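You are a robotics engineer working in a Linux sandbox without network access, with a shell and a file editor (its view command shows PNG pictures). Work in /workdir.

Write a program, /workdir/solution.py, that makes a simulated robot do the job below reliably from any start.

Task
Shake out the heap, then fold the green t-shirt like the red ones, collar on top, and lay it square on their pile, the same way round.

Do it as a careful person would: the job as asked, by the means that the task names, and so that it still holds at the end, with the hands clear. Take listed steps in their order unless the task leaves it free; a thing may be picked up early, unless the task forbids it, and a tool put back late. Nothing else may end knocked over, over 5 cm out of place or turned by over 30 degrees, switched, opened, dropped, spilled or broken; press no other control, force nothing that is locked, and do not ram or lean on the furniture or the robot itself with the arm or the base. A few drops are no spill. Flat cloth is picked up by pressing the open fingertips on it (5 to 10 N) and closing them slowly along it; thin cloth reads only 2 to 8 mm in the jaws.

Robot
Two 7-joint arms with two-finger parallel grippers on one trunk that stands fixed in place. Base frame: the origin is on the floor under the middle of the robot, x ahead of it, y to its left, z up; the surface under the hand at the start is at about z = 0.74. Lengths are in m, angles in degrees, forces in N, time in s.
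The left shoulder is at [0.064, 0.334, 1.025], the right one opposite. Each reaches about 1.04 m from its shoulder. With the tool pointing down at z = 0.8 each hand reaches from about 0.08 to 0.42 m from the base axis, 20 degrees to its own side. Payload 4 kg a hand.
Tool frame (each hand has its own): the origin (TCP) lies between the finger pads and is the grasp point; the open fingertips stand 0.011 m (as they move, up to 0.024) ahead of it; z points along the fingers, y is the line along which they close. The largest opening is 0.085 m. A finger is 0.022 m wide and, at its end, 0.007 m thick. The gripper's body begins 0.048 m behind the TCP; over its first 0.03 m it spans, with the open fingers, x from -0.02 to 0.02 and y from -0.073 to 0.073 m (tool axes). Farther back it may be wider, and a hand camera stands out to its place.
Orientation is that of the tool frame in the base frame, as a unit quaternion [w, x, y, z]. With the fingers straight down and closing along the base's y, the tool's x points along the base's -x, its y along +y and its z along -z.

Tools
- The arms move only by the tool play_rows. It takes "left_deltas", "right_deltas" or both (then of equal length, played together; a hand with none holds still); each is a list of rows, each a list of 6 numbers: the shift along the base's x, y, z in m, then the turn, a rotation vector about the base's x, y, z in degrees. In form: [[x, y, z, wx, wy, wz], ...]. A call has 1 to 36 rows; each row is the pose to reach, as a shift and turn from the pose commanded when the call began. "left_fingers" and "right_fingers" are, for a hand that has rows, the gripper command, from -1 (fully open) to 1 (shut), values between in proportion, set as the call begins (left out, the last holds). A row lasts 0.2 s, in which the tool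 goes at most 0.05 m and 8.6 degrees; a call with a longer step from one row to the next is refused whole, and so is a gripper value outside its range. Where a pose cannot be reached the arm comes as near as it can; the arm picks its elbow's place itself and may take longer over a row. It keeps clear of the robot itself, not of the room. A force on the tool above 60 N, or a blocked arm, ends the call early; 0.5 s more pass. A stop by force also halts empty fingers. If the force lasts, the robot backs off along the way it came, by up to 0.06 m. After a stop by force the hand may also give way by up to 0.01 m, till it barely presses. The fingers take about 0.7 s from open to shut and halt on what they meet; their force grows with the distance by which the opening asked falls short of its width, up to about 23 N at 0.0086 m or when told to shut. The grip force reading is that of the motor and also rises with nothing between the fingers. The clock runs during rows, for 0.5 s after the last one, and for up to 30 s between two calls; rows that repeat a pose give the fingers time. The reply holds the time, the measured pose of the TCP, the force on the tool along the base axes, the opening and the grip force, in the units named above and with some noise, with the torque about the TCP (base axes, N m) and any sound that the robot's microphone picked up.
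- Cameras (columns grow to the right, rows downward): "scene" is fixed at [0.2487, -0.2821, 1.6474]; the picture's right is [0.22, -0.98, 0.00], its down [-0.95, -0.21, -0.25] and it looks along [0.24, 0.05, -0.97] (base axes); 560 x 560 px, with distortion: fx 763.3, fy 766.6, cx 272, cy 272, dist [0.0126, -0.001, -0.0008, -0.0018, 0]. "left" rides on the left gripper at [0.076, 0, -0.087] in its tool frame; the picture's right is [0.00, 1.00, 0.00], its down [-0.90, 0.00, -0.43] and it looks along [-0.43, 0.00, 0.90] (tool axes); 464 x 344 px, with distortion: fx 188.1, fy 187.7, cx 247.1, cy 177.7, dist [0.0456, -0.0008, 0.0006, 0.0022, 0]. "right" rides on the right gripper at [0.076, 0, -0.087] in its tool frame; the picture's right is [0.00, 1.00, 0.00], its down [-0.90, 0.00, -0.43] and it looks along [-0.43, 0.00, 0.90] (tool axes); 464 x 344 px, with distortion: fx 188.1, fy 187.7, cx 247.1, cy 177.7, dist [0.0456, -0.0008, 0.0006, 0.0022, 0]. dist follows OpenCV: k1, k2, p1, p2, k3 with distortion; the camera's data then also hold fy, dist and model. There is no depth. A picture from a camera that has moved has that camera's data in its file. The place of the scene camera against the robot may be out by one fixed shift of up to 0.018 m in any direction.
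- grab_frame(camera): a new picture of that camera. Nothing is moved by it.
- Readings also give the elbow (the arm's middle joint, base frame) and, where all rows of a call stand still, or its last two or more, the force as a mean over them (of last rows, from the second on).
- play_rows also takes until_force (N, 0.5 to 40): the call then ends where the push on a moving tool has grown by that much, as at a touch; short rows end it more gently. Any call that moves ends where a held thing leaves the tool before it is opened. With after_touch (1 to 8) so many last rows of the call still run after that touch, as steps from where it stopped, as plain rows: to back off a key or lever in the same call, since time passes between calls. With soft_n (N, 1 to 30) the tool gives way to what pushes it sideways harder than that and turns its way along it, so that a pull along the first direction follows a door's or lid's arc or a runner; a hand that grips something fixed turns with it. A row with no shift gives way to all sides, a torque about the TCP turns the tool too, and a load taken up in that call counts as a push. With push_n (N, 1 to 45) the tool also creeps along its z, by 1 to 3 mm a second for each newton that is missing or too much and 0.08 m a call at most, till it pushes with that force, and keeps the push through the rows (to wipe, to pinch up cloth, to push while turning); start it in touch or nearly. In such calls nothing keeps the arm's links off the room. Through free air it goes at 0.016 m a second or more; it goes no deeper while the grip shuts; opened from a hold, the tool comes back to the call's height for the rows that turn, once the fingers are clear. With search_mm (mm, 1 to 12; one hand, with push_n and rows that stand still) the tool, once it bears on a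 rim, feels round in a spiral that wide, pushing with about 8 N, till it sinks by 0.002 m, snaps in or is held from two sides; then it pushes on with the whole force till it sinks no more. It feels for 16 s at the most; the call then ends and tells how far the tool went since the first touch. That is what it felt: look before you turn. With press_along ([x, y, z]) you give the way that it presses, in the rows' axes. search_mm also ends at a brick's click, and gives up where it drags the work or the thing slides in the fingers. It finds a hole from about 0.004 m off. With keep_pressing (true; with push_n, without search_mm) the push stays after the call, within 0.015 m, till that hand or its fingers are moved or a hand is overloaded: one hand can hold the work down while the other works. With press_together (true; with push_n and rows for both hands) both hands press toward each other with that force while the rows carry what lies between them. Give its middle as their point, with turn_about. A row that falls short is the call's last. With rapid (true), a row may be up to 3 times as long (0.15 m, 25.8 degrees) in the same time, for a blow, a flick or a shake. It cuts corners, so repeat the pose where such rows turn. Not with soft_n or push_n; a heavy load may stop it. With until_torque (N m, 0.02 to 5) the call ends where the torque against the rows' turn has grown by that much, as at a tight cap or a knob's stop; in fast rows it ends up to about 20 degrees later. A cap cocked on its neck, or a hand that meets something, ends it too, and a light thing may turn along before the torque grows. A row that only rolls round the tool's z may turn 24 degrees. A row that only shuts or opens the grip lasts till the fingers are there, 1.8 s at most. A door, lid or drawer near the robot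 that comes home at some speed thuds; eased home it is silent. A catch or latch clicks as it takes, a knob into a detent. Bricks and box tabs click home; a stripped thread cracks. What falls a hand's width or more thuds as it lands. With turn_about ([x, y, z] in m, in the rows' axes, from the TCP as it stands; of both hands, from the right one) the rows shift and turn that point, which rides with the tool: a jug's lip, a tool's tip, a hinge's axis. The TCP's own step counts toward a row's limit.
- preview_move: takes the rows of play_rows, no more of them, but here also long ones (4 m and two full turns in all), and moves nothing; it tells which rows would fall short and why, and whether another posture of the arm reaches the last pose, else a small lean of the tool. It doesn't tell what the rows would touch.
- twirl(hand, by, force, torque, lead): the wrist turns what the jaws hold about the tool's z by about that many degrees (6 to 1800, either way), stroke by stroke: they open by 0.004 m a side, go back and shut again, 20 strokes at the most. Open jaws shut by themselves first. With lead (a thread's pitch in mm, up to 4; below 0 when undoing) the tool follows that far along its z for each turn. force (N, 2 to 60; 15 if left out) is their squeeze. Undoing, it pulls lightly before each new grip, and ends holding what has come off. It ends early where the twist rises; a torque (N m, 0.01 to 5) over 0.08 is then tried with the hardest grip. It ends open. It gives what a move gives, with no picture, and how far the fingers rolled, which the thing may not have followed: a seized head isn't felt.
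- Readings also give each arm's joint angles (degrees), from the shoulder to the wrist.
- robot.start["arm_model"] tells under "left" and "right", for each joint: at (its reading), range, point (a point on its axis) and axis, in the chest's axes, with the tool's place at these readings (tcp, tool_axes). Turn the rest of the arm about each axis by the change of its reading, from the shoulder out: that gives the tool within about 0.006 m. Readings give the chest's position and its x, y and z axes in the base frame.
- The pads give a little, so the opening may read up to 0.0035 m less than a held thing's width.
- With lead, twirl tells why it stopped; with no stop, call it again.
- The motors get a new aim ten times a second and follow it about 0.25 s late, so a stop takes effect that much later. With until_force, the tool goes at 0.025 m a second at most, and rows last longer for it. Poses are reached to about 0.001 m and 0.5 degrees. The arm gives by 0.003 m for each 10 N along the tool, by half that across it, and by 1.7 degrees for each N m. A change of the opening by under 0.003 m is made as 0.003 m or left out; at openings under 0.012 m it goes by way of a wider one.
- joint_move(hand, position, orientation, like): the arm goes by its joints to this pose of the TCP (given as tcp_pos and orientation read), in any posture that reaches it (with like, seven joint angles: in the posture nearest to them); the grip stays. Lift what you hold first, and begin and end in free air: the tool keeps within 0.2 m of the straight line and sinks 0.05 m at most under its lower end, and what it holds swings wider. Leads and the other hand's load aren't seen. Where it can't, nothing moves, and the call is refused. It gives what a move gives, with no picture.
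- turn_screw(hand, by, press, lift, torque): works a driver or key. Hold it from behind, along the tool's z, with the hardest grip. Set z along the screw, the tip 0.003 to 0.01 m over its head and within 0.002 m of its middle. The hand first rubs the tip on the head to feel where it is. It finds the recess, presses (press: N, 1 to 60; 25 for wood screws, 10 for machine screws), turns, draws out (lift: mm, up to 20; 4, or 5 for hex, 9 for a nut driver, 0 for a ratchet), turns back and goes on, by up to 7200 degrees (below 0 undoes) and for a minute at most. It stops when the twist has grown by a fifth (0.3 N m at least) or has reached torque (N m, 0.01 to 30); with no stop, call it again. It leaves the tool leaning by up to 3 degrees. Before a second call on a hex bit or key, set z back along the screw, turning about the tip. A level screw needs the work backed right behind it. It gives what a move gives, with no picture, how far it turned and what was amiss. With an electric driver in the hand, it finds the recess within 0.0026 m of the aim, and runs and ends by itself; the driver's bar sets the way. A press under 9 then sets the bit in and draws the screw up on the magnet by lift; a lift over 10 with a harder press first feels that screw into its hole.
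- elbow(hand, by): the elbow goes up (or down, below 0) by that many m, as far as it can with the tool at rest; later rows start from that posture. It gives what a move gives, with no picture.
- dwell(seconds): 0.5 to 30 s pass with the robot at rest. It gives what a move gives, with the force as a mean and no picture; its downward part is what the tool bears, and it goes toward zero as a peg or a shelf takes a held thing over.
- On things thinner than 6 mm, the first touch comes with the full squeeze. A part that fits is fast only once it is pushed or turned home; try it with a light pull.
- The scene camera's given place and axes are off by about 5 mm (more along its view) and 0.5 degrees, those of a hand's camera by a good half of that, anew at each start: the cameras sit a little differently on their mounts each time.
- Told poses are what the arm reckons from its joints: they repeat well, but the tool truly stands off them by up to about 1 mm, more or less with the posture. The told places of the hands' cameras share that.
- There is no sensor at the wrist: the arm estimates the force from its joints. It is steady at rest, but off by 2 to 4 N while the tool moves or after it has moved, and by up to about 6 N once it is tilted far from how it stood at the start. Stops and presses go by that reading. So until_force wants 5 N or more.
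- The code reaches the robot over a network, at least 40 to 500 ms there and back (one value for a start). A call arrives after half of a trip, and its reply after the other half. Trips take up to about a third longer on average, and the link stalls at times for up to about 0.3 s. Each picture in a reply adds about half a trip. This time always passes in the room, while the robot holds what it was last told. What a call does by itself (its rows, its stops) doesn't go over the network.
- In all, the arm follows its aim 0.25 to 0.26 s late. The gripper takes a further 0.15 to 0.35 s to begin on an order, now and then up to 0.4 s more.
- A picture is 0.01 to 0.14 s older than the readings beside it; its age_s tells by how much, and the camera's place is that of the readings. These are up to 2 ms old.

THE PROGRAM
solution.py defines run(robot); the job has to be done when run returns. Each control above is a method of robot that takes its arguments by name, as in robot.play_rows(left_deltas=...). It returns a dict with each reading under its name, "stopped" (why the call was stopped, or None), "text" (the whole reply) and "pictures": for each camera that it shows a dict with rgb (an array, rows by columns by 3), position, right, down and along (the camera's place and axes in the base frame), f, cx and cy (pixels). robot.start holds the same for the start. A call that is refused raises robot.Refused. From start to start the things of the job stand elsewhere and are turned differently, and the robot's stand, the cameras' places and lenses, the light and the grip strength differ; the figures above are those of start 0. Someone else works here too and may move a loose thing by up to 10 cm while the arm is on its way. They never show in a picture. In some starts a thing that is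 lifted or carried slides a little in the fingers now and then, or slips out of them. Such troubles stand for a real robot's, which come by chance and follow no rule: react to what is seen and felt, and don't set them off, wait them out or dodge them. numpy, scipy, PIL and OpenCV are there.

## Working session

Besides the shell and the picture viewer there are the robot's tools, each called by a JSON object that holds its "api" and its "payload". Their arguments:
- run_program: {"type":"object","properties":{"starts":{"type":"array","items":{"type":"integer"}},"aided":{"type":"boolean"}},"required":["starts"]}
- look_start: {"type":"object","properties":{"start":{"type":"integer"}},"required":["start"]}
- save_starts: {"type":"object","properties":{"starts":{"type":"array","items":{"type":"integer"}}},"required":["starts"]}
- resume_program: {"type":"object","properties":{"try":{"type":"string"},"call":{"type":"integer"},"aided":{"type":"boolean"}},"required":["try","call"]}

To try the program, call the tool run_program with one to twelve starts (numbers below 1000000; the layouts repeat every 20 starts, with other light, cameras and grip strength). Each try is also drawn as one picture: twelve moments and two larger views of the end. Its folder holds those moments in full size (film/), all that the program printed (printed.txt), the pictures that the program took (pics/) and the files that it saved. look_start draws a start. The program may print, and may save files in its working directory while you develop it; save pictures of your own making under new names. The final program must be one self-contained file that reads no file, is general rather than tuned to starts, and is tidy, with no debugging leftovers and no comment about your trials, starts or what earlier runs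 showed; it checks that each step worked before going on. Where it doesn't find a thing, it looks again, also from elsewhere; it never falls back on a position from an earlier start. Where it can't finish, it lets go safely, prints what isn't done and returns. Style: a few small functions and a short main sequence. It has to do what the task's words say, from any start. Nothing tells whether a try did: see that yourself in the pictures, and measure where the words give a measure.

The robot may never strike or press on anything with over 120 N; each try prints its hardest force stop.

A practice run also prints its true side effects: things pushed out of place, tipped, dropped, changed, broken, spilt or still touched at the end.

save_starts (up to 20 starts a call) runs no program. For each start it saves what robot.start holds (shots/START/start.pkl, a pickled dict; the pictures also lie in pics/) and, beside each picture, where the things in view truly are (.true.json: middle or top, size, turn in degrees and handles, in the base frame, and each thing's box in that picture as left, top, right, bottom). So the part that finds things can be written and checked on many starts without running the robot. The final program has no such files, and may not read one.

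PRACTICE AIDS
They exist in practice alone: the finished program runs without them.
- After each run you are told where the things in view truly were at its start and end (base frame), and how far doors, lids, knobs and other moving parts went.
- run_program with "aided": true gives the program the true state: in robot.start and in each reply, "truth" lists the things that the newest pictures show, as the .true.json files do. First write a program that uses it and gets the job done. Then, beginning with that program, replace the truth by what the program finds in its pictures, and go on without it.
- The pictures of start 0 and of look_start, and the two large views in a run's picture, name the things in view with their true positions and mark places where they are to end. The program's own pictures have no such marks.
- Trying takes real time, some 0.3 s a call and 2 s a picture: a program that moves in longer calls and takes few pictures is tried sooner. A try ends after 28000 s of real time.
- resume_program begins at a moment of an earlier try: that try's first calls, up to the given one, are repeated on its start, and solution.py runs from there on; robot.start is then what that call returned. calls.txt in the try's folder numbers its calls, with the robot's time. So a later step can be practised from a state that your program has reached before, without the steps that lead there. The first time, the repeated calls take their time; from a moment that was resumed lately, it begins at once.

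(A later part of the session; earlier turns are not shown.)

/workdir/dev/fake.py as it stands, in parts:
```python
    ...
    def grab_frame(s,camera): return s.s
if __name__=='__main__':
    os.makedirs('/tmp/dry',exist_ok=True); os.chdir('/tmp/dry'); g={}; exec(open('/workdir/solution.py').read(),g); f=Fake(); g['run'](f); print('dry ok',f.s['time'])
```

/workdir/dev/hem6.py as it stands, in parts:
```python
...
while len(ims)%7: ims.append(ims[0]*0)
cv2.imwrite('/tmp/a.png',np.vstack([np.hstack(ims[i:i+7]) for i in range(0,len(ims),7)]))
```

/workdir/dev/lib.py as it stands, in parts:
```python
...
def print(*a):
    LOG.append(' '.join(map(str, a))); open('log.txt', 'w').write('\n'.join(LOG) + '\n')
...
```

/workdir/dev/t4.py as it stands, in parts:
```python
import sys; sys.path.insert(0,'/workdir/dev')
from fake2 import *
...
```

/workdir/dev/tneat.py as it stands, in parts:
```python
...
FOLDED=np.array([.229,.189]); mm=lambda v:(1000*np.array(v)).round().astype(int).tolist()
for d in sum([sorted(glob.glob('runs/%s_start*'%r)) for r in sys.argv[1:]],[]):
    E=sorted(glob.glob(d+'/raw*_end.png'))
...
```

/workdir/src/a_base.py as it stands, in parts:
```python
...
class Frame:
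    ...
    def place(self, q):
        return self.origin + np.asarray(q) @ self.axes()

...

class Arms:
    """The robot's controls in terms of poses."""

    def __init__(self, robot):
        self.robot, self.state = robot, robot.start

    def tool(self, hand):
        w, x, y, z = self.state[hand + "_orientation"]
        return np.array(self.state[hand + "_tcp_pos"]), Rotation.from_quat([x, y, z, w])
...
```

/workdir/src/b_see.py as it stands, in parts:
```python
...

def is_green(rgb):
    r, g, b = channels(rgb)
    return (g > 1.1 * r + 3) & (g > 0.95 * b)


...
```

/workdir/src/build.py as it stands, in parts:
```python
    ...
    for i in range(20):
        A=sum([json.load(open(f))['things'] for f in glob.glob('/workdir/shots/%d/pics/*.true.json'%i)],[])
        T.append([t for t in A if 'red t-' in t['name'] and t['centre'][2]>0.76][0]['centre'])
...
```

```bash
cd /workdir; cat > dev/fin.py <<'E'
# fin.py end RUN | fin.py seq RUN start : plan views rebuilt from the pictures of a final build
import sys,json,glob,numpy as np,cv2,os
g={}; exec(open('/workdir/src/a_base.py').read().split('class Arms')[0]+''.join(l for l in open('/workdir/src/b_see.py') if '#dbg' not in l),g)
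def load(f):
    p={k:(np.array(v) if isinstance(v,list) else v) for k,v in json.load(open(f[:-4]+'.json')).items()}; p['rgb']=cv2.imread(f); return p
def warp(p,P,z):
    u,v=g['project'](p,np.dstack([P,np.full(P.shape[:2],z)])); return cv2.remap(p['rgb'],u.astype(np.float32),v.astype(np.float32),cv2.INTER_CUBIC)
def sheet(ims,n):
    while len(ims)%n: ims.append(np.zeros_like(ims[0]))
    cv2.imwrite('/tmp/a.png',np.vstack([np.hstack(ims[i:i+n]) for i in range(0,len(ims),n)]))
if __name__=='__main__':
  ims=[]
  if sys.argv[1]=='end':
    for d in sorted(glob.glob('runs/%s_start*'%sys.argv[2]),key=lambda d:int(d.split('start')[1])):
        n=int(d.split('start')[1]); T=sum([json.load(open(f))['things'] for f in glob.glob('shots/%d/pics/*.true.json'%(n%20))],[])
        R=[t for t in T if 'red t-' in t['name'] and t['centre'][2]>0.76][0]; c=np.array(R['centre']); F=g['Frame'](c[:2],R['yaw']+90)
        u,v=np.meshgrid(np.arange(300),np.arange(320)); P=F.place(np.dstack([(160-v)*.001,(150-u)*.001]))
        m=warp(load(sorted(glob.glob(d+'/pics/*_left.png'))[-1]),P,0.792)
        G=g['is_green'](m[...,::-1]); G=g['patches'](g['grow'](g['grow'](G,30),-30)|G)[0]; i,j=np.nonzero(G)
        print(n,'edges near %d far %d right %d left %d'%(i.max()-160-114,160-i.min()-114,j.max()-150-94,150-j.min()-94),'size',np.ptp(i)-229,np.ptp(j)-189)
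        cv2.rectangle(m,(150-94,160-114),(150+94,160+114),(255,255,255),1); cv2.putText(m,str(n),(3,14),0,0.5,(255,0,0),1); ims.append(m)
    sheet(ims,4)
  else:
    u,v=np.meshgrid(np.arange(240),np.arange(200)); P=np.dstack([0.92-v*.0037,0.0-u*.0037])
    for n in sys.argv[3].split(','):
      for f in sorted(glob.glob('runs/%s_start%s/pics/*t.png'%(sys.argv[2],n))):
        b=os.path.basename(f)
        if b.startswith('000'): continue
        m=warp(load(f),P,0.743); cv2.putText(m,n+' '+b[:5],(3,14),0,0.5,(255,0,0),1); ims.append(m)
    sheet(ims,int(os.environ.get('COLS',7)))
E
python dev/fin.py end 026
```

```text
80 edges near 4 far -4 right 2 left 8 size -1 9
84 edges near 6 far -22 right -6 left -2 size -17 -9
85 edges near -1 far 6 right -6 left 15 size 4 8
89 edges near -9 far 6 right 7 left 15 size -4 21
92 edges near -1 far -5 right 13 left -4 size -7 8
93 edges near 0 far -4 right 8 left 1 size -5 8
94 edges near -3 far 2 right -4 left 14 size -2 9
95 edges near -9 far 5 right 4 left 5 size -5 8
96 edges near 5 far 9 right 13 left 2 size 13 14
97 edges near -3 far 3 right 1 left 9 size -1 9
98 edges near 0 far -2 right 3 left 6 size -3 8
99 edges near 8 far -14 right -4 left 11 size -7 6
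```

View /tmp/a.png

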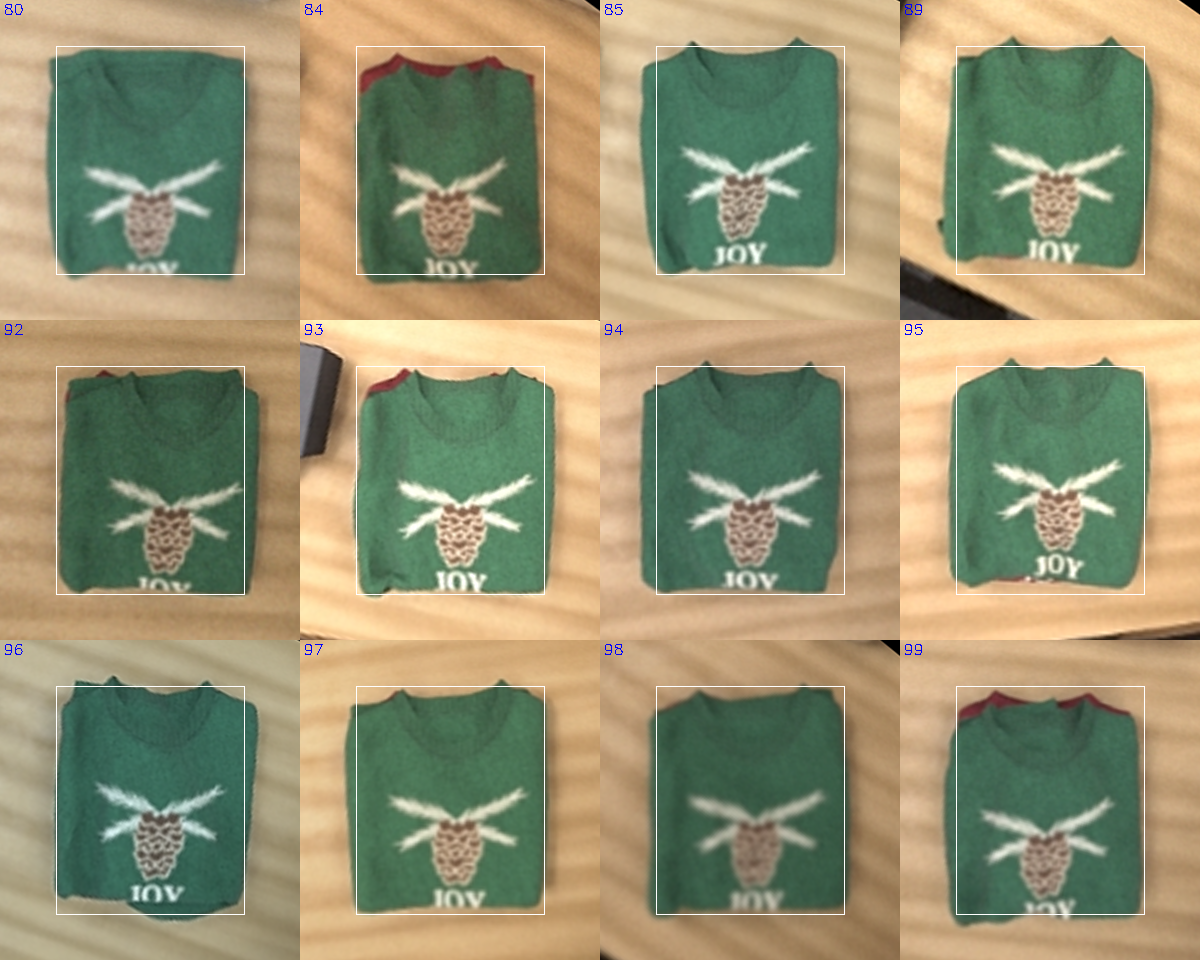

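```bash
cd /workdir; COLS=8 python dev/fin.py seq 026 92,99,80; cp /tmp/a.png /tmp/b.png; COLS=8 python dev/fin.py seq 026 96,84
```

```text
(no output)
```

View /tmp/b.png

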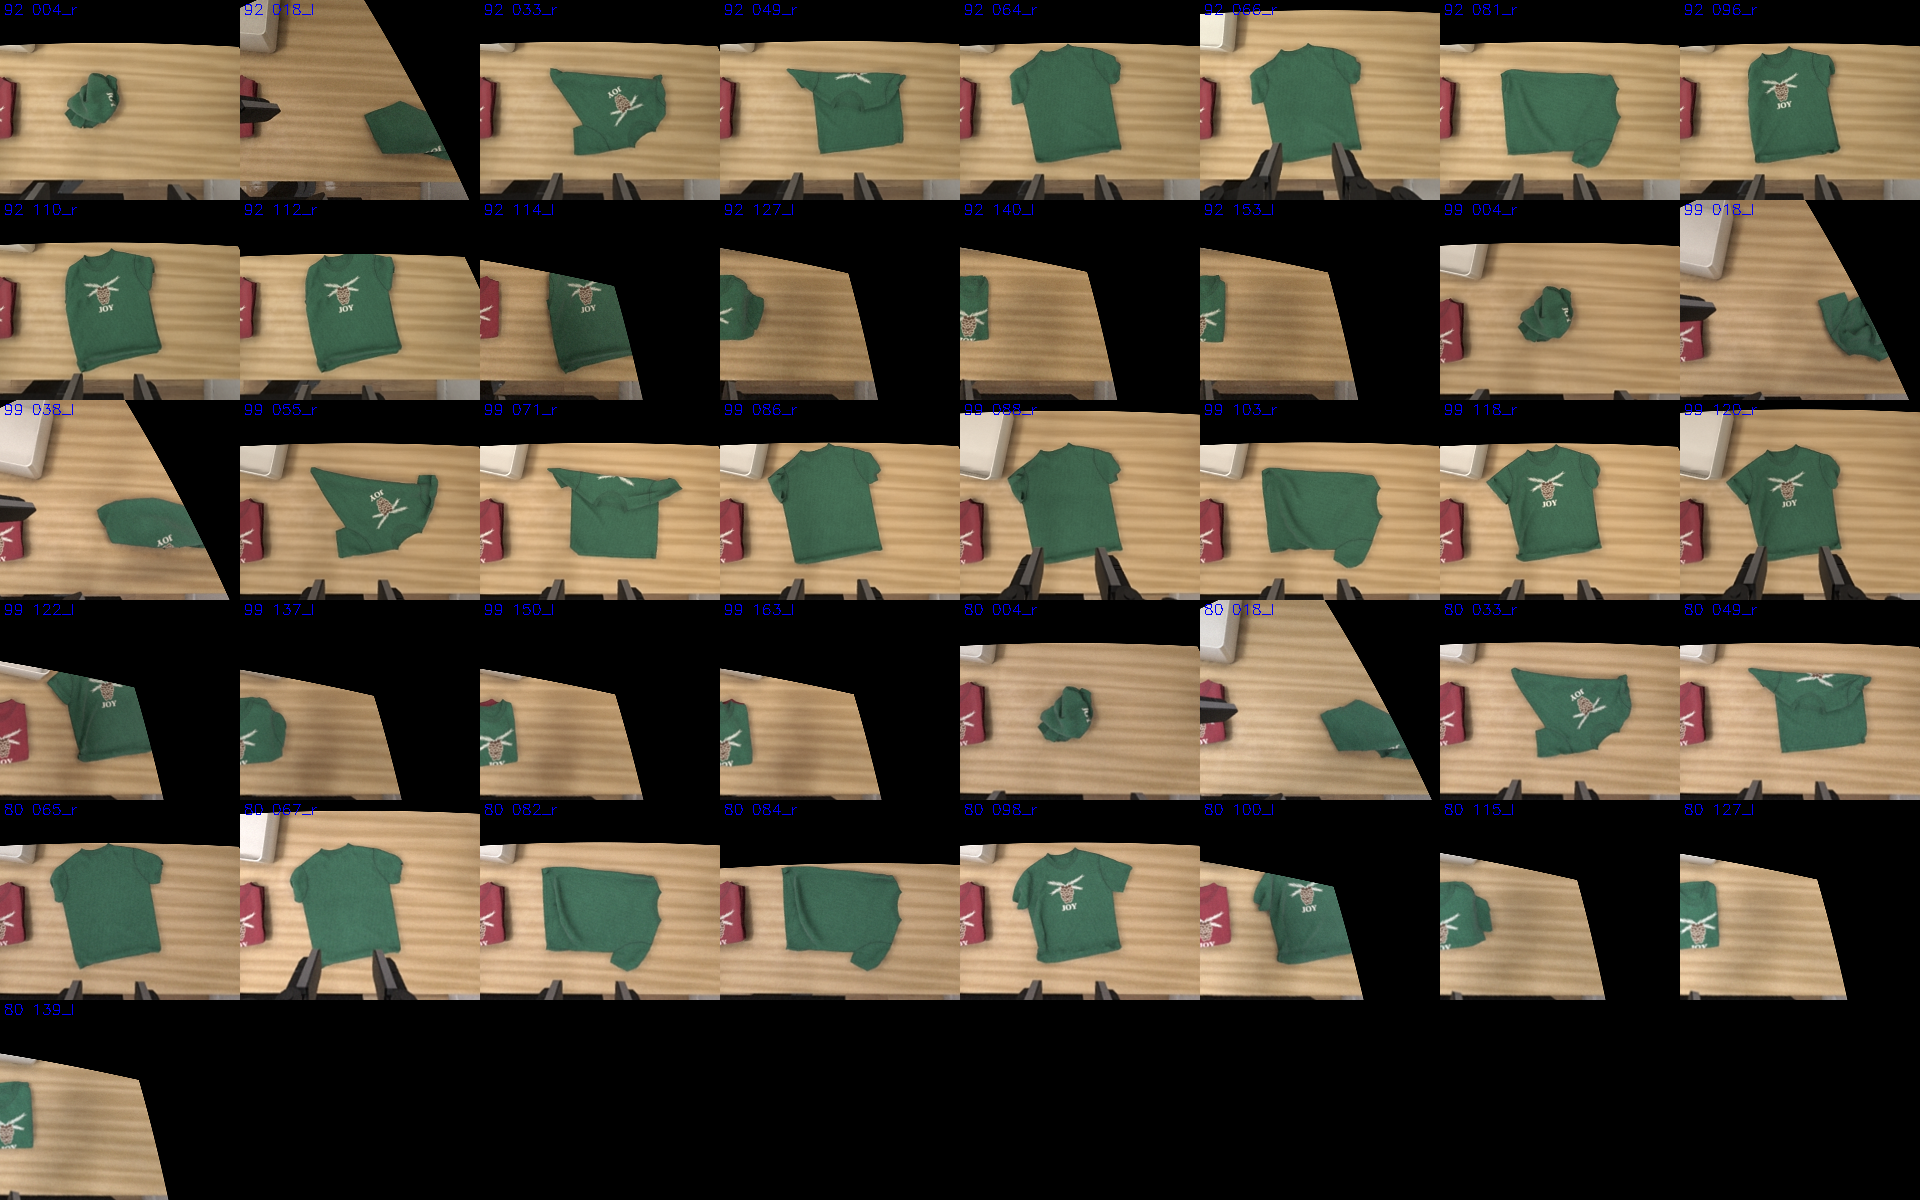

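View /tmp/a.png

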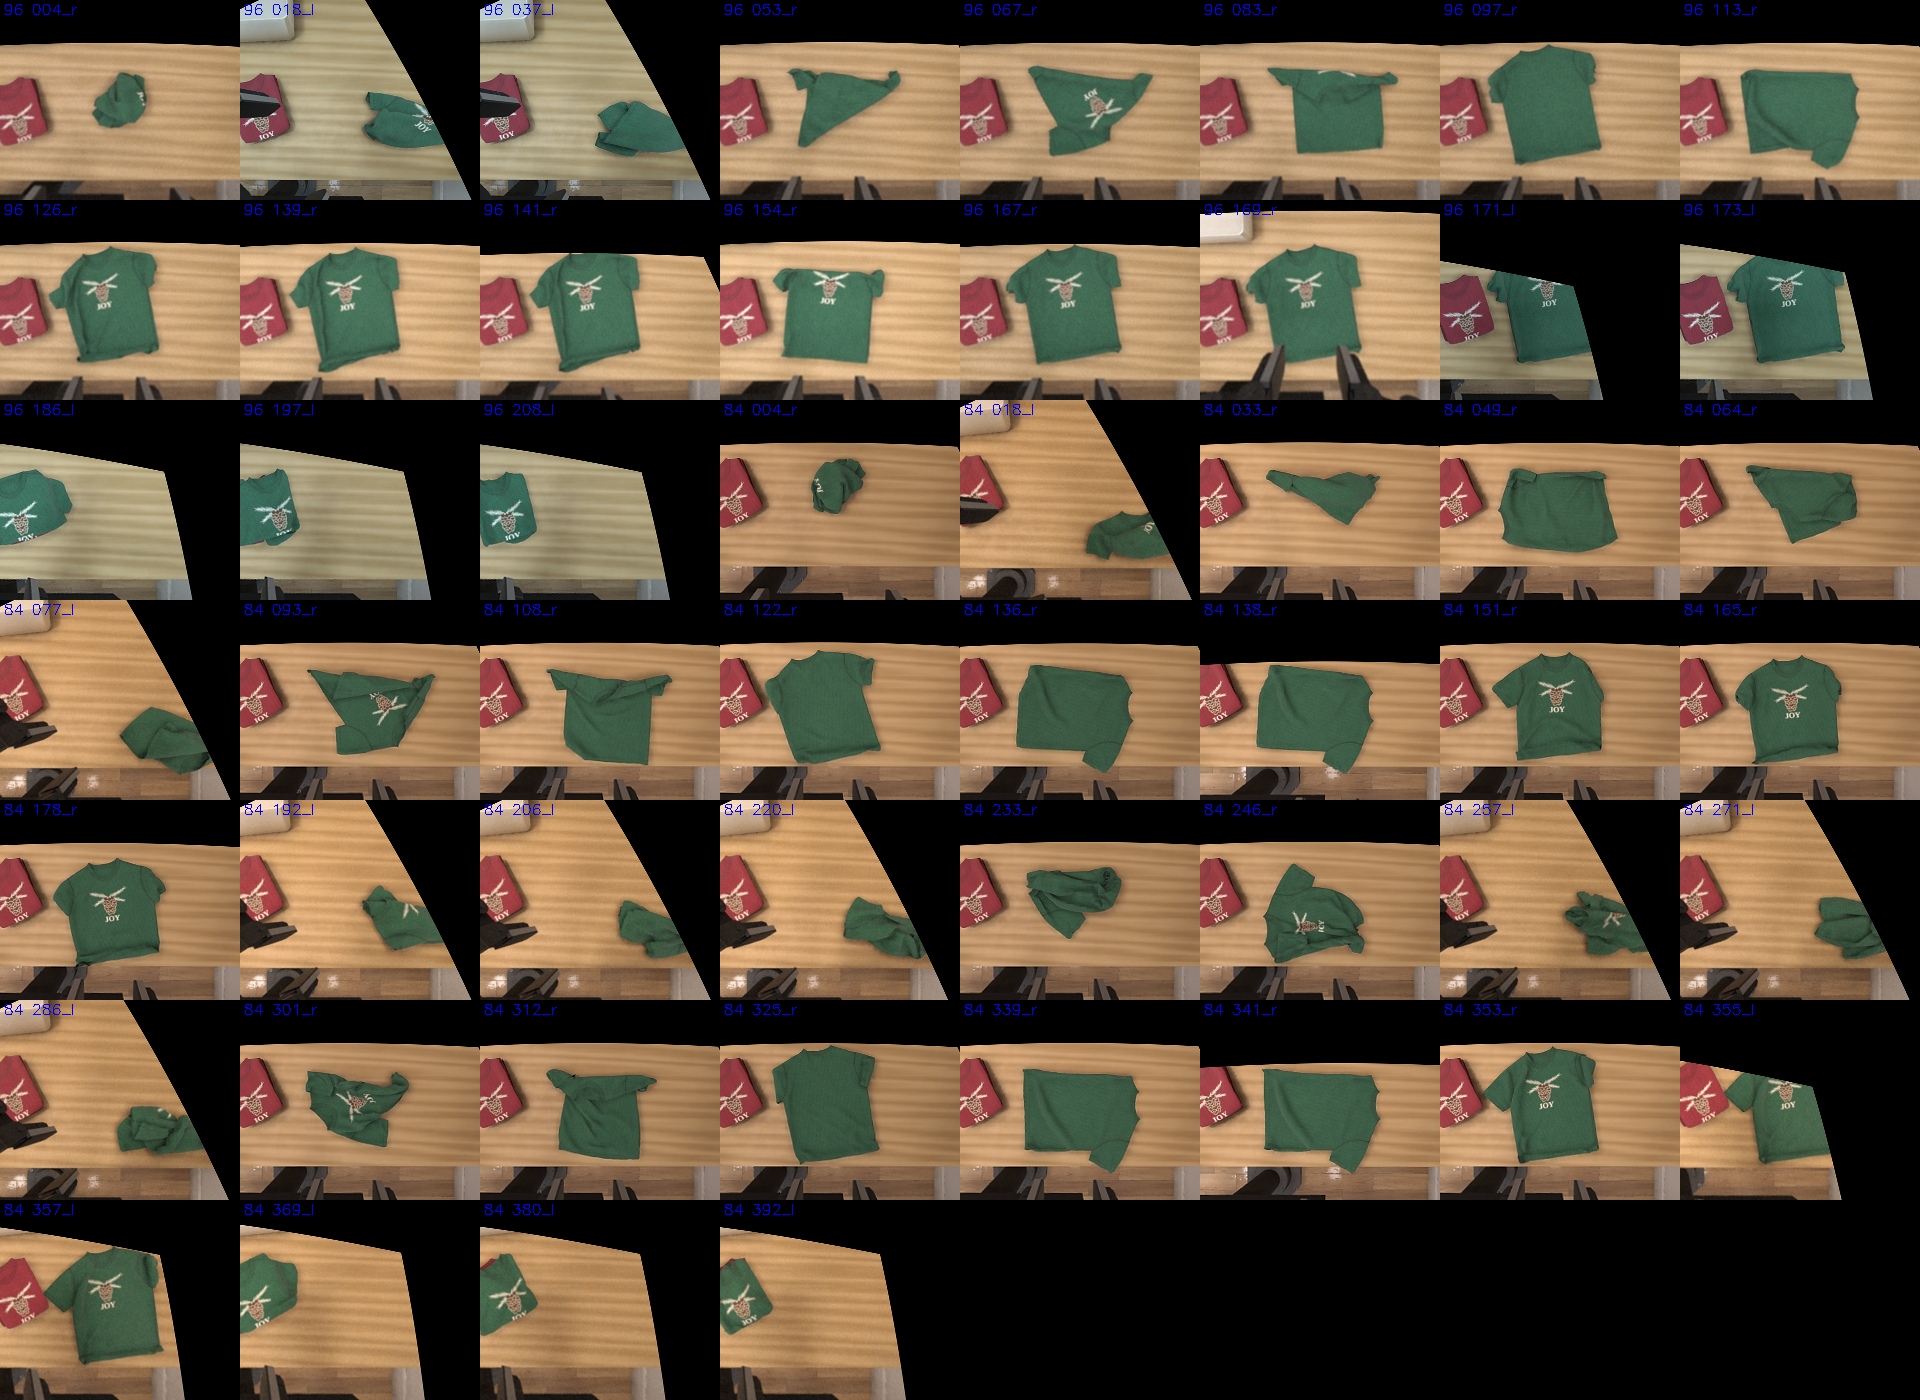

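```bash
cd /workdir; cat > dev/op.py <<'E'
# op.py RUN n [starts]: the first n plan views of each start, one row each
import sys; sys.path.insert(0,'/workdir/dev')
from fin import *
u,v=np.meshgrid(np.arange(190),np.arange(140)); P=np.dstack([0.85-v*.0044,-0.1-u*.0044]); N=int(sys.argv[2]); ims=[]
for d in sorted(sum([glob.glob('runs/%s_start*'%r) for r in sys.argv[1].split(',')],[])):
    n=d.split('start')[1]
    if len(sys.argv)>3 and n not in sys.argv[3].split(','): continue
    F=[f for f in sorted(glob.glob(d+'/pics/*t.png')) if '/000' not in f][:N]
    for f in F:
        m=warp(load(f),P,0.743); cv2.putText(m,n+' '+os.path.basename(f)[:5],(3,12),0,0.4,(255,0,0),1); ims.append(m)
    while len(ims)%N: ims.append(np.zeros_like(ims[0]))
sheet(ims,2*N)
E
python dev/op.py 023 5; cp /tmp/a.png /tmp/b.png; python dev/op.py 026 5;  diff <(sed -n '/^def sharpest_corner/,/^def pale/p;/^def draw_out/,/^def wider/p;/^def shake_wide/,/^def draw_out/p' runs/023_start24/solution.py) <(sed -n '/^def sharpest_corner/,/^def pale/p;/^def draw_out/,/^def wider/p;/^def shake_wide/,/^def draw_out/p' solution.py)
```

```text
2c2
<     """The corner that stands out most, if it can be over the free table. The pale print counts as cloth."""
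---
>     """The corner that stands out most, away from the red shirts and from places to avoid."""
4c4,5
<     mask = patches(mask | (grow(mask, 8) & (b > 0.8 * r) & (r > 0)))[0]
---
>     pale_print = grow(mask, 8) & (b > 0.8 * r) & (r > 0)
>     mask = patches(mask | pale_print)[0]
6,9c7,9
<     blunt = cKDTree(GRID[mask]).query_ball_point(p, 0.025, return_length=True) - 600 * length(p - GRID[mask].mean(0))
<     blunt += 3000 * np.maximum(p[:, 1] + 0.15, 0)
<     for spot in avoid:
<         blunt += 500 * (length(p - spot) < 0.09)
---
>     blunt = bluntness(mask, p, 0.025) - 1.22 * length(p - GRID[mask].mean(0)) + 6 * np.maximum(p[:, 1] + 0.15, 0)
>     for spots in avoid + [GRID[red] for red in patches(is_red(rgb))]:
>         blunt += cKDTree(np.atleast_2d(spots)).query(p)[0] < 0.07
13,167c13
< def print_shows(shirt, mask, rgb):
<     chest = (np.abs(shirt.local(GRID) - [0.17, 0]) < [0.07, 0.06]).all(-1)
<     light = rgb.sum(-1, dtype=float)
<     return (chest & mask & (light > 1.5 * np.median(light[mask]))).sum() > 100
< 
< 
< def within(mask, corner, inset):
<     """A spot a little inside a corner of a patch, and the heading that leads in."""
<     cloth = GRID[mask]
<     inside = cloth[length(cloth - corner) < 0.05].mean(0)
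<     return toward(corner, inside, inset), heading(inside - corner)
< 
< 
< def farthest(mask, way, near=None, radius=0.08):
<     cloth = GRID[mask]
<     if near is not None:
<         off = length(cloth - near)
<         cloth = cloth[off < max(radius, off.min() + 0.02)]
<     return cloth[np.argmax(cloth @ unit(way))]
< 
< 
< def box(mask, head):
<     """The frame in the middle of the box round a patch, turned about like a heading, and its size."""
<     _, _, angle = cv2.minAreaRect((GRID[mask] * 1000).astype(np.float32))
<     frame = Frame([0, 0], head + wrap(angle - head, 90))
<     low, high = np.percentile(frame.local(GRID[mask]), [0.5, 99.5], axis=0)
<     return Frame(frame.place((low + high) / 2), frame.head), high - low + 0.003
< 
< 
< PILE_HEIGHT = 0.04
< 
< 
< def find_pile(arms, xy=(0.47, 0.0)):
<     """The frame of the pile's top shirt, headed toward its collar."""
<     search = [(0.55, 0.15), (0.55, -0.15), (0.35, 0.0), (0.7, 0.0)]
<     for _ in range(7):
<         arms.park({"left": viewpoint("left", np.array(xy), 0.42, 170)})
<         rgb, steep = plan_view(arms, "left", PILE_HEIGHT)
<         show(arms, rgb, "pile")  #dbg
<         found = [m for m in patches(is_red(rgb)) if m.sum() * CELL ** 2 > 0.012]
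<         if not found:
<             xy = search.pop(0) if search else xy
<             continue
<         mask = min(found, key=lambda m: length(GRID[m].mean(0) - xy))
<         pile, size = box(mask, 10)
<         note("pile", pile.origin, pile.head, size)  #dbg
<         if length(pile.origin - xy) < 0.06 and not (mask & grow(steep == 0, 4)).any():
<             return pile
<         xy = pile.origin
<     raise Mishap("the pile is not in sight")
< 
< 
< # ---------------------------------------------------------------- handling cloth
< 
< def pinch_pose(hand, xy, pleat, height=0.0):
<     """The pose that pinches up a pleat along about that heading with both fingertips on the cloth."""
<     out = bearing(hand, xy)
<     if least_lean(hand, xy, height + 0.05, out) <= 2:
<         return pose(hand, xy, height, out + 172 + wrap(pleat - out - 172, 180))
<     way = min(np.arange(out - 40, out + 41, 5),
<               key=lambda w: abs(wrap(w - pleat, 180)) + 1.5 * least_lean(hand, xy, height, w))
<     return pose(hand, xy, height, way=way)
< 
< 
< def raised(q, by):
<     return q + [0, 0, by, 0, 0, 0]
< 
< 
< def above(hand, q, by=0.1):
<     return pose(hand, q[:2], q[2] + by, q[3], length(q[4:]), heading(q[4:]) if length(q[4:]) > 3 else None)
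< 
< 
< def pinch(arms, poses, gap=0.036):
<     """Press the open fingertips on the cloth and close them along it."""
<     poses = {h: raised(q, 0.007 + 0.011 * np.sin(np.radians(length(q[4:])))) for h, q in poses.items()}
<     mark(*[q[:2] for q in poses.values()])  #dbg
<     arms.move({h: [above(h, q, 0.09)] for h, q in poses.items()}, 2.2, gap)
<     arms.lower(poses)
<     press = dict(push_n=7, press_along=[0, 0, -1])
<     for _ in range(4):
<         arms.fingers(poses, gap, 6, **press)
<         if all(arms.state[h + "_force"][2] > 4.5 for h in poses):
<             break
<     say(arms, "pressed")  #dbg
<     arms.fingers(poses, 0, **press)
<     say(arms, "shut")  #dbg
<     check_hold(arms, poses)
< 
< 
< def check_hold(arms, hands):
<     if any(arms.gap(h) < 0.001 for h in hands):
<         raise Mishap("the cloth is not in the fingers")
< 
< 
< def let_go(arms, hands, gap=0.04):
<     arms.fingers(hands, gap)
<     arms.move({h: [above(h, arms.pose(h), 0.08)] for h in hands})
< 
< 
< def put_down(arms):
<     """After a mishap, let go; what one hand still holds up is first lowered onto the free table."""
<     holding = [h for h in HANDS if 0.001 < arms.gap(h) < 0.012 and arms.pose(h)[2] > 0.1][-1:]
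<     with suppress(Mishap):
<         for hand in holding:
<             other = HANDS[hand == "left"]
<             arms.fingers([other], 0.04)
<             arms.move({other: [above(other, arms.pose(other)), rest(other)]})
<             arms.move({hand: [pose(hand, LANE.origin, height, arms.pose(hand)[3]) for height in (0.55, 0.12)]})
<     with suppress(Mishap):
<         let_go(arms, HANDS)
< 
< 
< def shake(arms, hands):
<     rows = [[0, 0, -dip, 0, 0, 0] for dip in (0.06, 0.06, 0, 0) * 2]
<     arms.play(**{h + "_deltas": rows for h in hands}, rapid=True)
<     check_hold(arms, hands)
< 
< 
< def held_line(arms):
<     """The frame midway between the hands, with the left hand on its left, and their distance."""
<     left, right = (arms.pose(h)[:2] for h in HANDS)
<     return Frame((left + right) / 2, wrap(heading(right - left) + 90)), length(right - left)
< 
< 
< def carry(arms, stops, span, speed=1.0):
<     """Take the line held by both hands through stops given as (middle, heading, height)."""
<     line, _ = held_line(arms)
<     ways = {}
<     for hand, side in zip(HANDS, (0.5, -0.5)):
<         yaw = arms.pose(hand)[3] - line.head
<         ways[hand] = [pose(hand, Frame(xy, head).place([0, side * span]), height, yaw + head)
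<                       for xy, head, height in stops]
<     arms.move(ways, speed)
<     check_hold(arms, HANDS)
< 
< 
< def hang(arms, xy, head, height, span):
<     """Lift what both hands hold, bring it over a place and shake it out."""
<     line, _ = held_line(arms)
<     carry(arms, [(line.origin, line.head, 0.1),
<                  ((line.origin + xy) / 2, (line.head + head) / 2, 0.8 * height), (xy, head, height)], span)
<     shake(arms, HANDS)
< 
< 
< # ---------------------------------------------------------------- opening the heap
< 
< LANE = Frame([0.5, -0.26], -99)
< BOARD = Frame([0.33, -0.44], 10)
< HEM_GRIP = HEM - 0.02
< 
< 
< def in_reach(xy):
<     return length(xy - SHOULDER["left"][:2]) < REACH
< 
< 
---
> def pale_spots(mask, rgb):
169,170d14
< def shake_wide(arms, grips):
<     """Shake the shirt out between two grips and trail it down; gives where they were put down."""
173d16
<     pinch(arms, {h: pinch_pose(h, *grip, 0.003) for h, grip in grips.items()})
175,176d17
<     span = min(held_line(arms)[1], 0.47)
<     y = -0.275 - span / 2
179d19
<     hang(arms, np.array([0.45, y]), -4, 0.43, span)
181,182d20
<     carry(arms, [([x, y], -4, height) for x, height in np.linspace([0.3, 0.33], [0.64, 0.015], 3)], span)
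<     ends = [arms.pose(h)[:2] for h in HANDS]
185d22
<     let_go(arms, HANDS)
187,189d23
<     return ends
< 
< 
194,201c28,33
< def draw_out(arms, mask, corner):
<     """Shake the shirt from one corner, trail it down, and go on with its loose end in the other hand."""
<     """Shake the shirt from one corner, trail it down, and go on with its loose end in the other hand."""
<     pinch(arms, {"right": pinch_pose("right", *within(mask, corner, 0.016), 0.004)})
<     pinch(arms, {"right": pinch_pose("right", *within(mask, corner, 0.016), 0.004)})
<     for run in (0.6, 0.53):
<     for run in (0.6, 0.53):
<         q = arms.pose("right")
---
>     """Shake the shirt from one corner, trail it down, and go on with its loose end in the other hand.
> 
>     A shirt that stays bunched is taken up again by that end."""
>     grip = within(mask, corner, 0.016)
>     for run in (0.6, 0.54, 0.5):
>         pinch(arms, {"right": pinch_pose("right", *grip, 0.004)})
204,205d35
<         arms.move({"left": [rest("left")], "right": [above("right", q, 0.18)]})
<         arms.move({"right": [pose("right", LANE.origin, 0.57, q[3])]})
208d37
<         shake(arms, ["right"])
210,211d38
<         arms.move({"right": [pose("right", LANE.place([s * run, 0]), height, q[3])
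<                              for s, height in ((0.05, 0.5), (0.52, 0.25), (1, 0.02))]})
214d40
<         check_hold(arms, ["right"])
216,217d41
<         arms.move({"left": [viewpoint("left", LANE.place([0.17, 0]), 0.33)]}, 2.2)
<         rgb, _ = plan_view(arms, "left", 0.008)
219,231c43,50
<         show(arms, rgb, "strip")  #dbg
<         show(arms, rgb, "strip")  #dbg
<         for mask in patches(is_green(rgb))[:1]:
<         for mask in patches(is_green(rgb))[:1]:
<             grip = within(mask, farthest(mask, LANE.head + 180), 0.018)
<             grip = within(mask, farthest(mask, LANE.head + 180), 0.018)
<             note("strip", length(grip[0] - arms.pose("right")[:2]), length(grip[0] - SHOULDER["left"][:2]))  #dbg
<             note("strip", length(grip[0] - arms.pose("right")[:2]), length(grip[0] - SHOULDER["left"][:2]))  #dbg
<             if in_reach(grip[0]):
<             if in_reach(grip[0]):
<                 return shake_wide(arms, {"left": grip})
<                 return shake_wide(arms, {"left": grip})
<     raise Mishap("the shirt's loose end is out of reach")
---
>         found = patches(is_green(rgb))
>         if not found:
>             break
>         grip = within(found[0], farthest(found[0], LANE.head + 180), 0.018)
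>         if in_reach(grip[0]):
>             return shake_wide(arms, {"left": grip})
>         arms.move({"left": [rest("left")]}, 2.2)
>         let_go(arms, ["right"])
235,237d53
< 
< 
< def wider_grips(mask, ends):
239,426d54
<     """The corner that hung lowest between two grips, paired with the one farther from it; left hand first."""
<     low = farthest(mask, heading(ends[0] - ends[1]) + 90)
<     keep, other = sorted(ends, key=lambda p: -length(p - low))
<     corners = [low, farthest(mask, heading(keep - low), keep, 0.06)]
<     return [within(mask, p, 0.018) for p in (corners if keep is ends[1] else corners[::-1])]
< 
< 
< def hem_grips(shirt, mask):
<     """Spots inside the hem's corners, the left hand's first."""
<     cloth = GRID[grow(mask, -6)]
<     spots = [cloth[np.argmin(length(cloth - shirt.place(HEM_GRIP * [1, side])))] for side in (1, -1)]
<     return sorted(spots, key=lambda p: p @ unit(-80))
< 
< 
< def spread(arms, shirt, spots):
<     """Hang the shirt from its hem and trail it down along the board, the hem toward the robot."""
<     pinch(arms, {h: pinch_pose(h, p, shirt.head + 90, 0.002) for h, p in zip(HANDS, spots)})
<     span = held_line(arms)[1]
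<     hang(arms, BOARD.place([0.2, 0]), BOARD.head, 0.48, span)
<     carry(arms, [(BOARD.place([s, 0]), BOARD.head, height)
<                  for s, height in np.linspace([0.47, 0.41], [0.025, 0.008], 4)], span)
<     say(arms, "laid")  #dbg
<     let_go(arms, HANDS)
< 
< 
< def lay_flat(arms):
<     """Work the shirt open until it lies flat and face up on the board; gives its frame."""
<     ends, spreads, missed = [], 0, []
<     for _ in range(14):
<         mask, rgb = survey(arms, BOARD.place([0.2, 0]))
<         shirt = fit_shirt(mask)
<         collar = shirt.flat_at(NECK, 0.09)
<         hem = min(shirt.flat_at(HEM * [1, side], 0.14) for side in (1, -1)) * (shirt.match.mean() > 0.33)
<         face_up = print_shows(shirt, mask, rgb)
<         draw(shirt); note("fit m%.2f o%.2f a%.3f top %.2f hem %.2f up %d spreads %d" % (shirt.match.mean(), shirt.outside, mask.sum() * CELL ** 2, collar, hem, face_up, spreads), shirt.origin, round(shirt.head))  #dbg
<         if arms.state["time"] > V["limit"]: raise SystemError("out of time")  #dbg
<         if spreads and V.pop("flip", 0): face_up = False  #dbg
<         if spreads and face_up and collar > 0.7 and hem > 0.6:
<             return shirt
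<         corner = sharpest_corner(mask, rgb, missed)
<         try:
<             if spreads and not face_up:
<                 ends, spreads = draw_out(arms, mask, farthest(mask, BOARD.head + 60)), 0
<             elif (hem > 0.45 or spreads) and spreads < 3 and in_reach(hem_grips(shirt, mask)[0]):
<                 spread(arms, shirt, hem_grips(shirt, mask))
<                 ends, spreads = [], spreads + 1
<             elif ends and in_reach(wider_grips(mask, ends)[0][0]):
<                 ends = shake_wide(arms, dict(zip(HANDS, wider_grips(mask, ends))))
<             else:
<                 ends, spreads = draw_out(arms, mask, corner), 0
<         except Mishap as mishap:
<             note("MISHAP", mishap); say(arms, "mishap")  #dbg
<             print("Shaking out again:", mishap)
<             put_down(arms)
<             ends, spreads, missed = [], 0, [corner]
<     raise Mishap("the shirt would not lie flat")
< 
< 
< # ---------------------------------------------------------------- folding
< 
< FOLDED = np.array([0.229, 0.189])
< FOLD_LINE = 0.215
< CREASE_GRIP, CREASE_GAP = 0.06, 0.052
< 
< 
< def lay_halved(arms, shirt, pile):
<     """Lift the shirt by its fold line, so that it hangs double, and trail it onto the pile, chest up."""
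<     spots = shirt.place([(FOLD_LINE, -0.11), (FOLD_LINE, 0.11)])
<     pinch(arms, {h: pinch_pose(h, p, shirt.head + 90, 0.002) for h, p in zip(HANDS, spots)})
<     line, span = held_line(arms)
<     far, near = pile.place([(0.13, 0.012), (-0.088, 0.012)])
<     carry(arms, [(line.origin, line.head, 0.12), (line.origin, line.head, 0.31), (far, pile.head, 0.31)], span)
<     say(arms, "hung"); arms.picture("left"); report(arms, pile)  #dbg
<     carry(arms, [(far, pile.head, PILE_HEIGHT + 0.22), (near, pile.head, PILE_HEIGHT + 0.012)], span, 0.7)
<     let_go(arms, HANDS, 0.035)
< 
< 
< def crease(pile, side, out, height):
<     """Both hands in a row along one side of the pile (1 left, -1 right), leaning apart.
< 
<     The arm that reaches across takes the near end, unless the pile stands too far off for that."""
<     far_off = pile.place([0, -0.1])[0] > 0.55
<     near, far = HANDS[::-1] if side > 0 or far_off else HANDS
<     spots = pile.place([(-0.076, side * out), (0.064, side * out)])
<     lean = np.clip(170 * (pile.origin[0] - 0.353), 0, 24)
<     yaw = pile.head + (180 if far_off else 360 if near == "right" else 0)
<     poses = {near: pose(near, spots[0], PILE_HEIGHT + height, yaw, lean, pile.head),
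<              far: pose(far, spots[1], PILE_HEIGHT + height, pile.head + 180)}
<     poses[far][4:] -= (24 - lean) * unit(pile.head)
<     return poses
< 
< 
< def turn_under(arms, pile, side, end):
<     """Lift one side by its crease until the flap with the sleeve hangs, and lay it back over the flap."""
<     pinch(arms, crease(pile, side, CREASE_GRIP, 0.006), CREASE_GAP)
<     stops = [crease(pile, side, out, height) for out, height in ((0.022, 0.075), (-0.09, 0.135), (end, 0.016))]
<     arms.move({h: [q[h] for q in stops[:2]] for h in HANDS})
<     say(arms, "up"); arms.picture("left")  #dbg
<     arms.move({h: [stops[2][h]] for h in HANDS}, 0.7)
<     say(arms, "down")  #dbg
<     check_hold(arms, HANDS)
<     let_go(arms, HANDS, 0.03)
< 
< 
< def inspect(arms, pile):
<     """How far the shirt's near, right, far and left edge stand out beyond the pile's."""
<     arms.park({"left": viewpoint("left", pile.origin, 0.42, 170), "right": rest("right")})
<     rgb, _ = plan_view(arms, "left", PILE_HEIGHT + 0.012)
<     show(arms, rgb, "end"); report(arms, pile); mark(*pile.place(np.array([(1, 1), (1, -1), (-1, 1), (-1, -1)]) * FOLDED / 2)); arms.picture("scene")  #dbg
<     for mask in patches(is_green(rgb))[:1]:
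<         cloth = pile.local(GRID[mask])
<         edges = np.r_[-cloth.min(0) - FOLDED / 2, cloth.max(0) - FOLDED / 2]
<         note("result", (1000 * edges).round())  #dbg
<         return edges
<     raise Mishap("the shirt is not on the pile")
< 
< 
< def fold(arms, shirt, pile):
<     lay_halved(arms, shirt, pile)
<     inspect(arms, pile)
<     for side, end in ((-1, 0.097), (1, 0.079)):
<         turn_under(arms, pile, side, end)
<         inspect(arms, pile)
< 
< 
< def run(robot):
<     arms = Arms(robot)
<     setup(robot); V.update(limit=420, flip=LAYOUT in FLIP)  #dbg
<     for _ in range(3):
<         try:
<             shirt = lay_flat(arms)
<             fold(arms, shirt, find_pile(arms))
<             return
<         except SystemError: return  #dbg
<         except Mishap as mishap:
<             note("MISHAP end", mishap); say(arms, "mishap")  #dbg
<             print("Starting over:", mishap)
<             put_down(arms)
<     print("Not done: the green shirt does not lie neatly folded on the pile.")
< 
< ORDER = [0]
< 
< import time as _time
< _LOG, _D, V = [], {"k": 0, "t0": _time.time()}, {}
< np.set_printoptions(precision=3, suppress=True)
< _LAYOUTS = [[0.4523, -0.083, 1.106, 0.3992, -0.5492, 1.0141], [0.3723, -0.0482, 0.98, 0.403, -0.4771, 1.0923], [0.5439, -0.01, 1.064, 0.4456, -0.4941, 1.0361], [0.4524, -0.0817, 1.0624, 0.4064, -0.4827, 1.1055], [0.5419, -0.0406, 1.07, 0.3402, -0.5076, 1.0435], [0.3742, -0.0389, 0.98, 0.4059, -0.4779, 1.0899], [0.3758, -0.0139, 1.0977, 0.4834, -0.5382, 1.0118], [0.3742, -0.0378, 1.0507, 0.4738, -0.5844, 1.0348], [0.3733, -0.0497, 0.9808, 0.458, -0.5586, 1.0805], [0.5337, -0.1018, 1.0226, 0.4361, -0.5307, 1.1105], [0.373, -0.0448, 1.0388, 0.4647, -0.4939, 1.1107], [0.5428, -0.027, 1.0882, 0.4902, -0.5709, 1.0005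], [0.3752, -0.0265, 1.0417, 0.4399, -0.5937, 1.0713], [0.376, -0.0043, 1.0878, 0.4733, -0.5854, 1.0137], [0.3742, -0.0398, 1.0285, 0.3628, -0.5441, 1.0513], [0.3758, -0.0189, 1.1094, 0.3876, -0.462, 1.1105], [0.453, -0.0804, 1.0255, 0.4486, -0.6039, 1.0367], [0.4543, -0.0713, 1.0588, 0.4724, -0.586, 1.0453], [0.3734, -0.0447, 1.093, 0.5147, -0.5491, 1.0336], [0.4536, -0.073, 1.0949, 0.269, -0.3725, 1.093]]; FLIP = (17, 19)
< def note(*a):
<     _LOG.append(" ".join(map(str, a))); open("log.txt", "w").write("\n".join(_LOG) + "\n")
< def setup(robot):
<     global LAYOUT, LAYOUT_K
<     p = np.r_[robot.start["left_tcp_pos"], robot.start["right_tcp_pos"]]
<     LAYOUT = int(np.argmin(length(np.array(_LAYOUTS) - p))); LAYOUT_K = ORDER.index(LAYOUT) if LAYOUT in ORDER else LAYOUT
<     note("layout", LAYOUT, LAYOUT_K)
< def _picture(self, hand):
<     r = self.robot.grab_frame(camera=hand); _D["truth"] = r.get("truth") or _D.get("truth")
<     return r["pictures"][hand]
< Arms.picture = _picture
< def truth(log=0):
<     for t in _D.get("truth") or []:
<         if t["name"].startswith("green"):
<             if log: note("   truth", t["own_corners"], t["neck"], t["lies_open"], t["top_z"], t["corners"])
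<             return t
< def _pix(p): return int(round((0.4 - p[1]) / CELL)), int(round((1.1 - p[0]) / CELL))
< def show(arms, rgb, tag):
<     _D["k"] += 1; _D["im"] = im = rgb[..., ::-1].copy(); _D["name"] = "v%02d_%s.png" % (_D["k"], tag)
<     cv2.imwrite("raw%02d_%s.png" % (_D["k"], tag), im)
<     note("view", _D["name"], "t=%.1f" % arms.state["time"])
<     g = truth(1)
<     if g:
<         for q, col in zip(g["own_corners"] + [g["neck"]], [(255, 0, 0)] * 2 + [(0, 255, 255)] * 2 + [(255, 0, 255)]): cv2.circle(im, _pix(q), 3, col, 1)
<     cv2.imwrite(_D["name"], im)
< def mark(*pts):
<     if "im" not in _D: return
<     for p in pts: cv2.drawMarker(_D["im"], _pix(p), (0, 0, 255), cv2.MARKER_CROSS, 7)
<     cv2.imwrite(_D["name"], _D["im"])
< def draw(shirt):
<     for q, w in zip(shirt.place(PATTERN), shirt.match): _D["im"][_pix(q)[1] % 500, _pix(q)[0] % 800] = (255, 255, 255) if w > 0.5 else (0, 0, 255)
<     cv2.imwrite(_D["name"], _D["im"])
< def say(arms, tag):
<     l = arms.state
<     note(tag, "t=%.1f real=%.0f" % (l["time"], _time.time() - _D["t0"]), *["| %s %s gap %.4f F %s" % (h[0], np.r_[arms.pose(h)[:3].round(3), arms.pose(h)[3:].round(0)].tolist(), l[h + "_finger_gap"], l[h + "_force"]) for h in HANDS], *([np.round(l[h + "_joint angles"]).astype(int).tolist() for h in HANDS] if V.get("joints") else []))
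< def report(arms, pile):
<     T = _D.get("truth") or []
<     loc = lambda p: np.c_[1000 * pile.local(np.array(p).reshape(-1, 3)[:, :2]), 1000 * (np.array(p).reshape(-1, 3)[:, 2] - 0.782)].round().astype(int).tolist()
<     for t in T:
<         if t["name"].startswith("green"):
<             note("  G hem", loc(t["own_corners"][:2]), "slv", loc(t["own_corners"][2:]), "neck", loc(t["neck"])[0], "top", round(1000 * (t["top_z"] - 0.782)), "open", t["lies_open"], "cor", loc(t["corners"]))
<     note("  R", *[(loc(t["centre"])[0], round(wrap(t["yaw"] + 90 - pile.head))) for t in T if "red t-shirt" in t["name"]])
```

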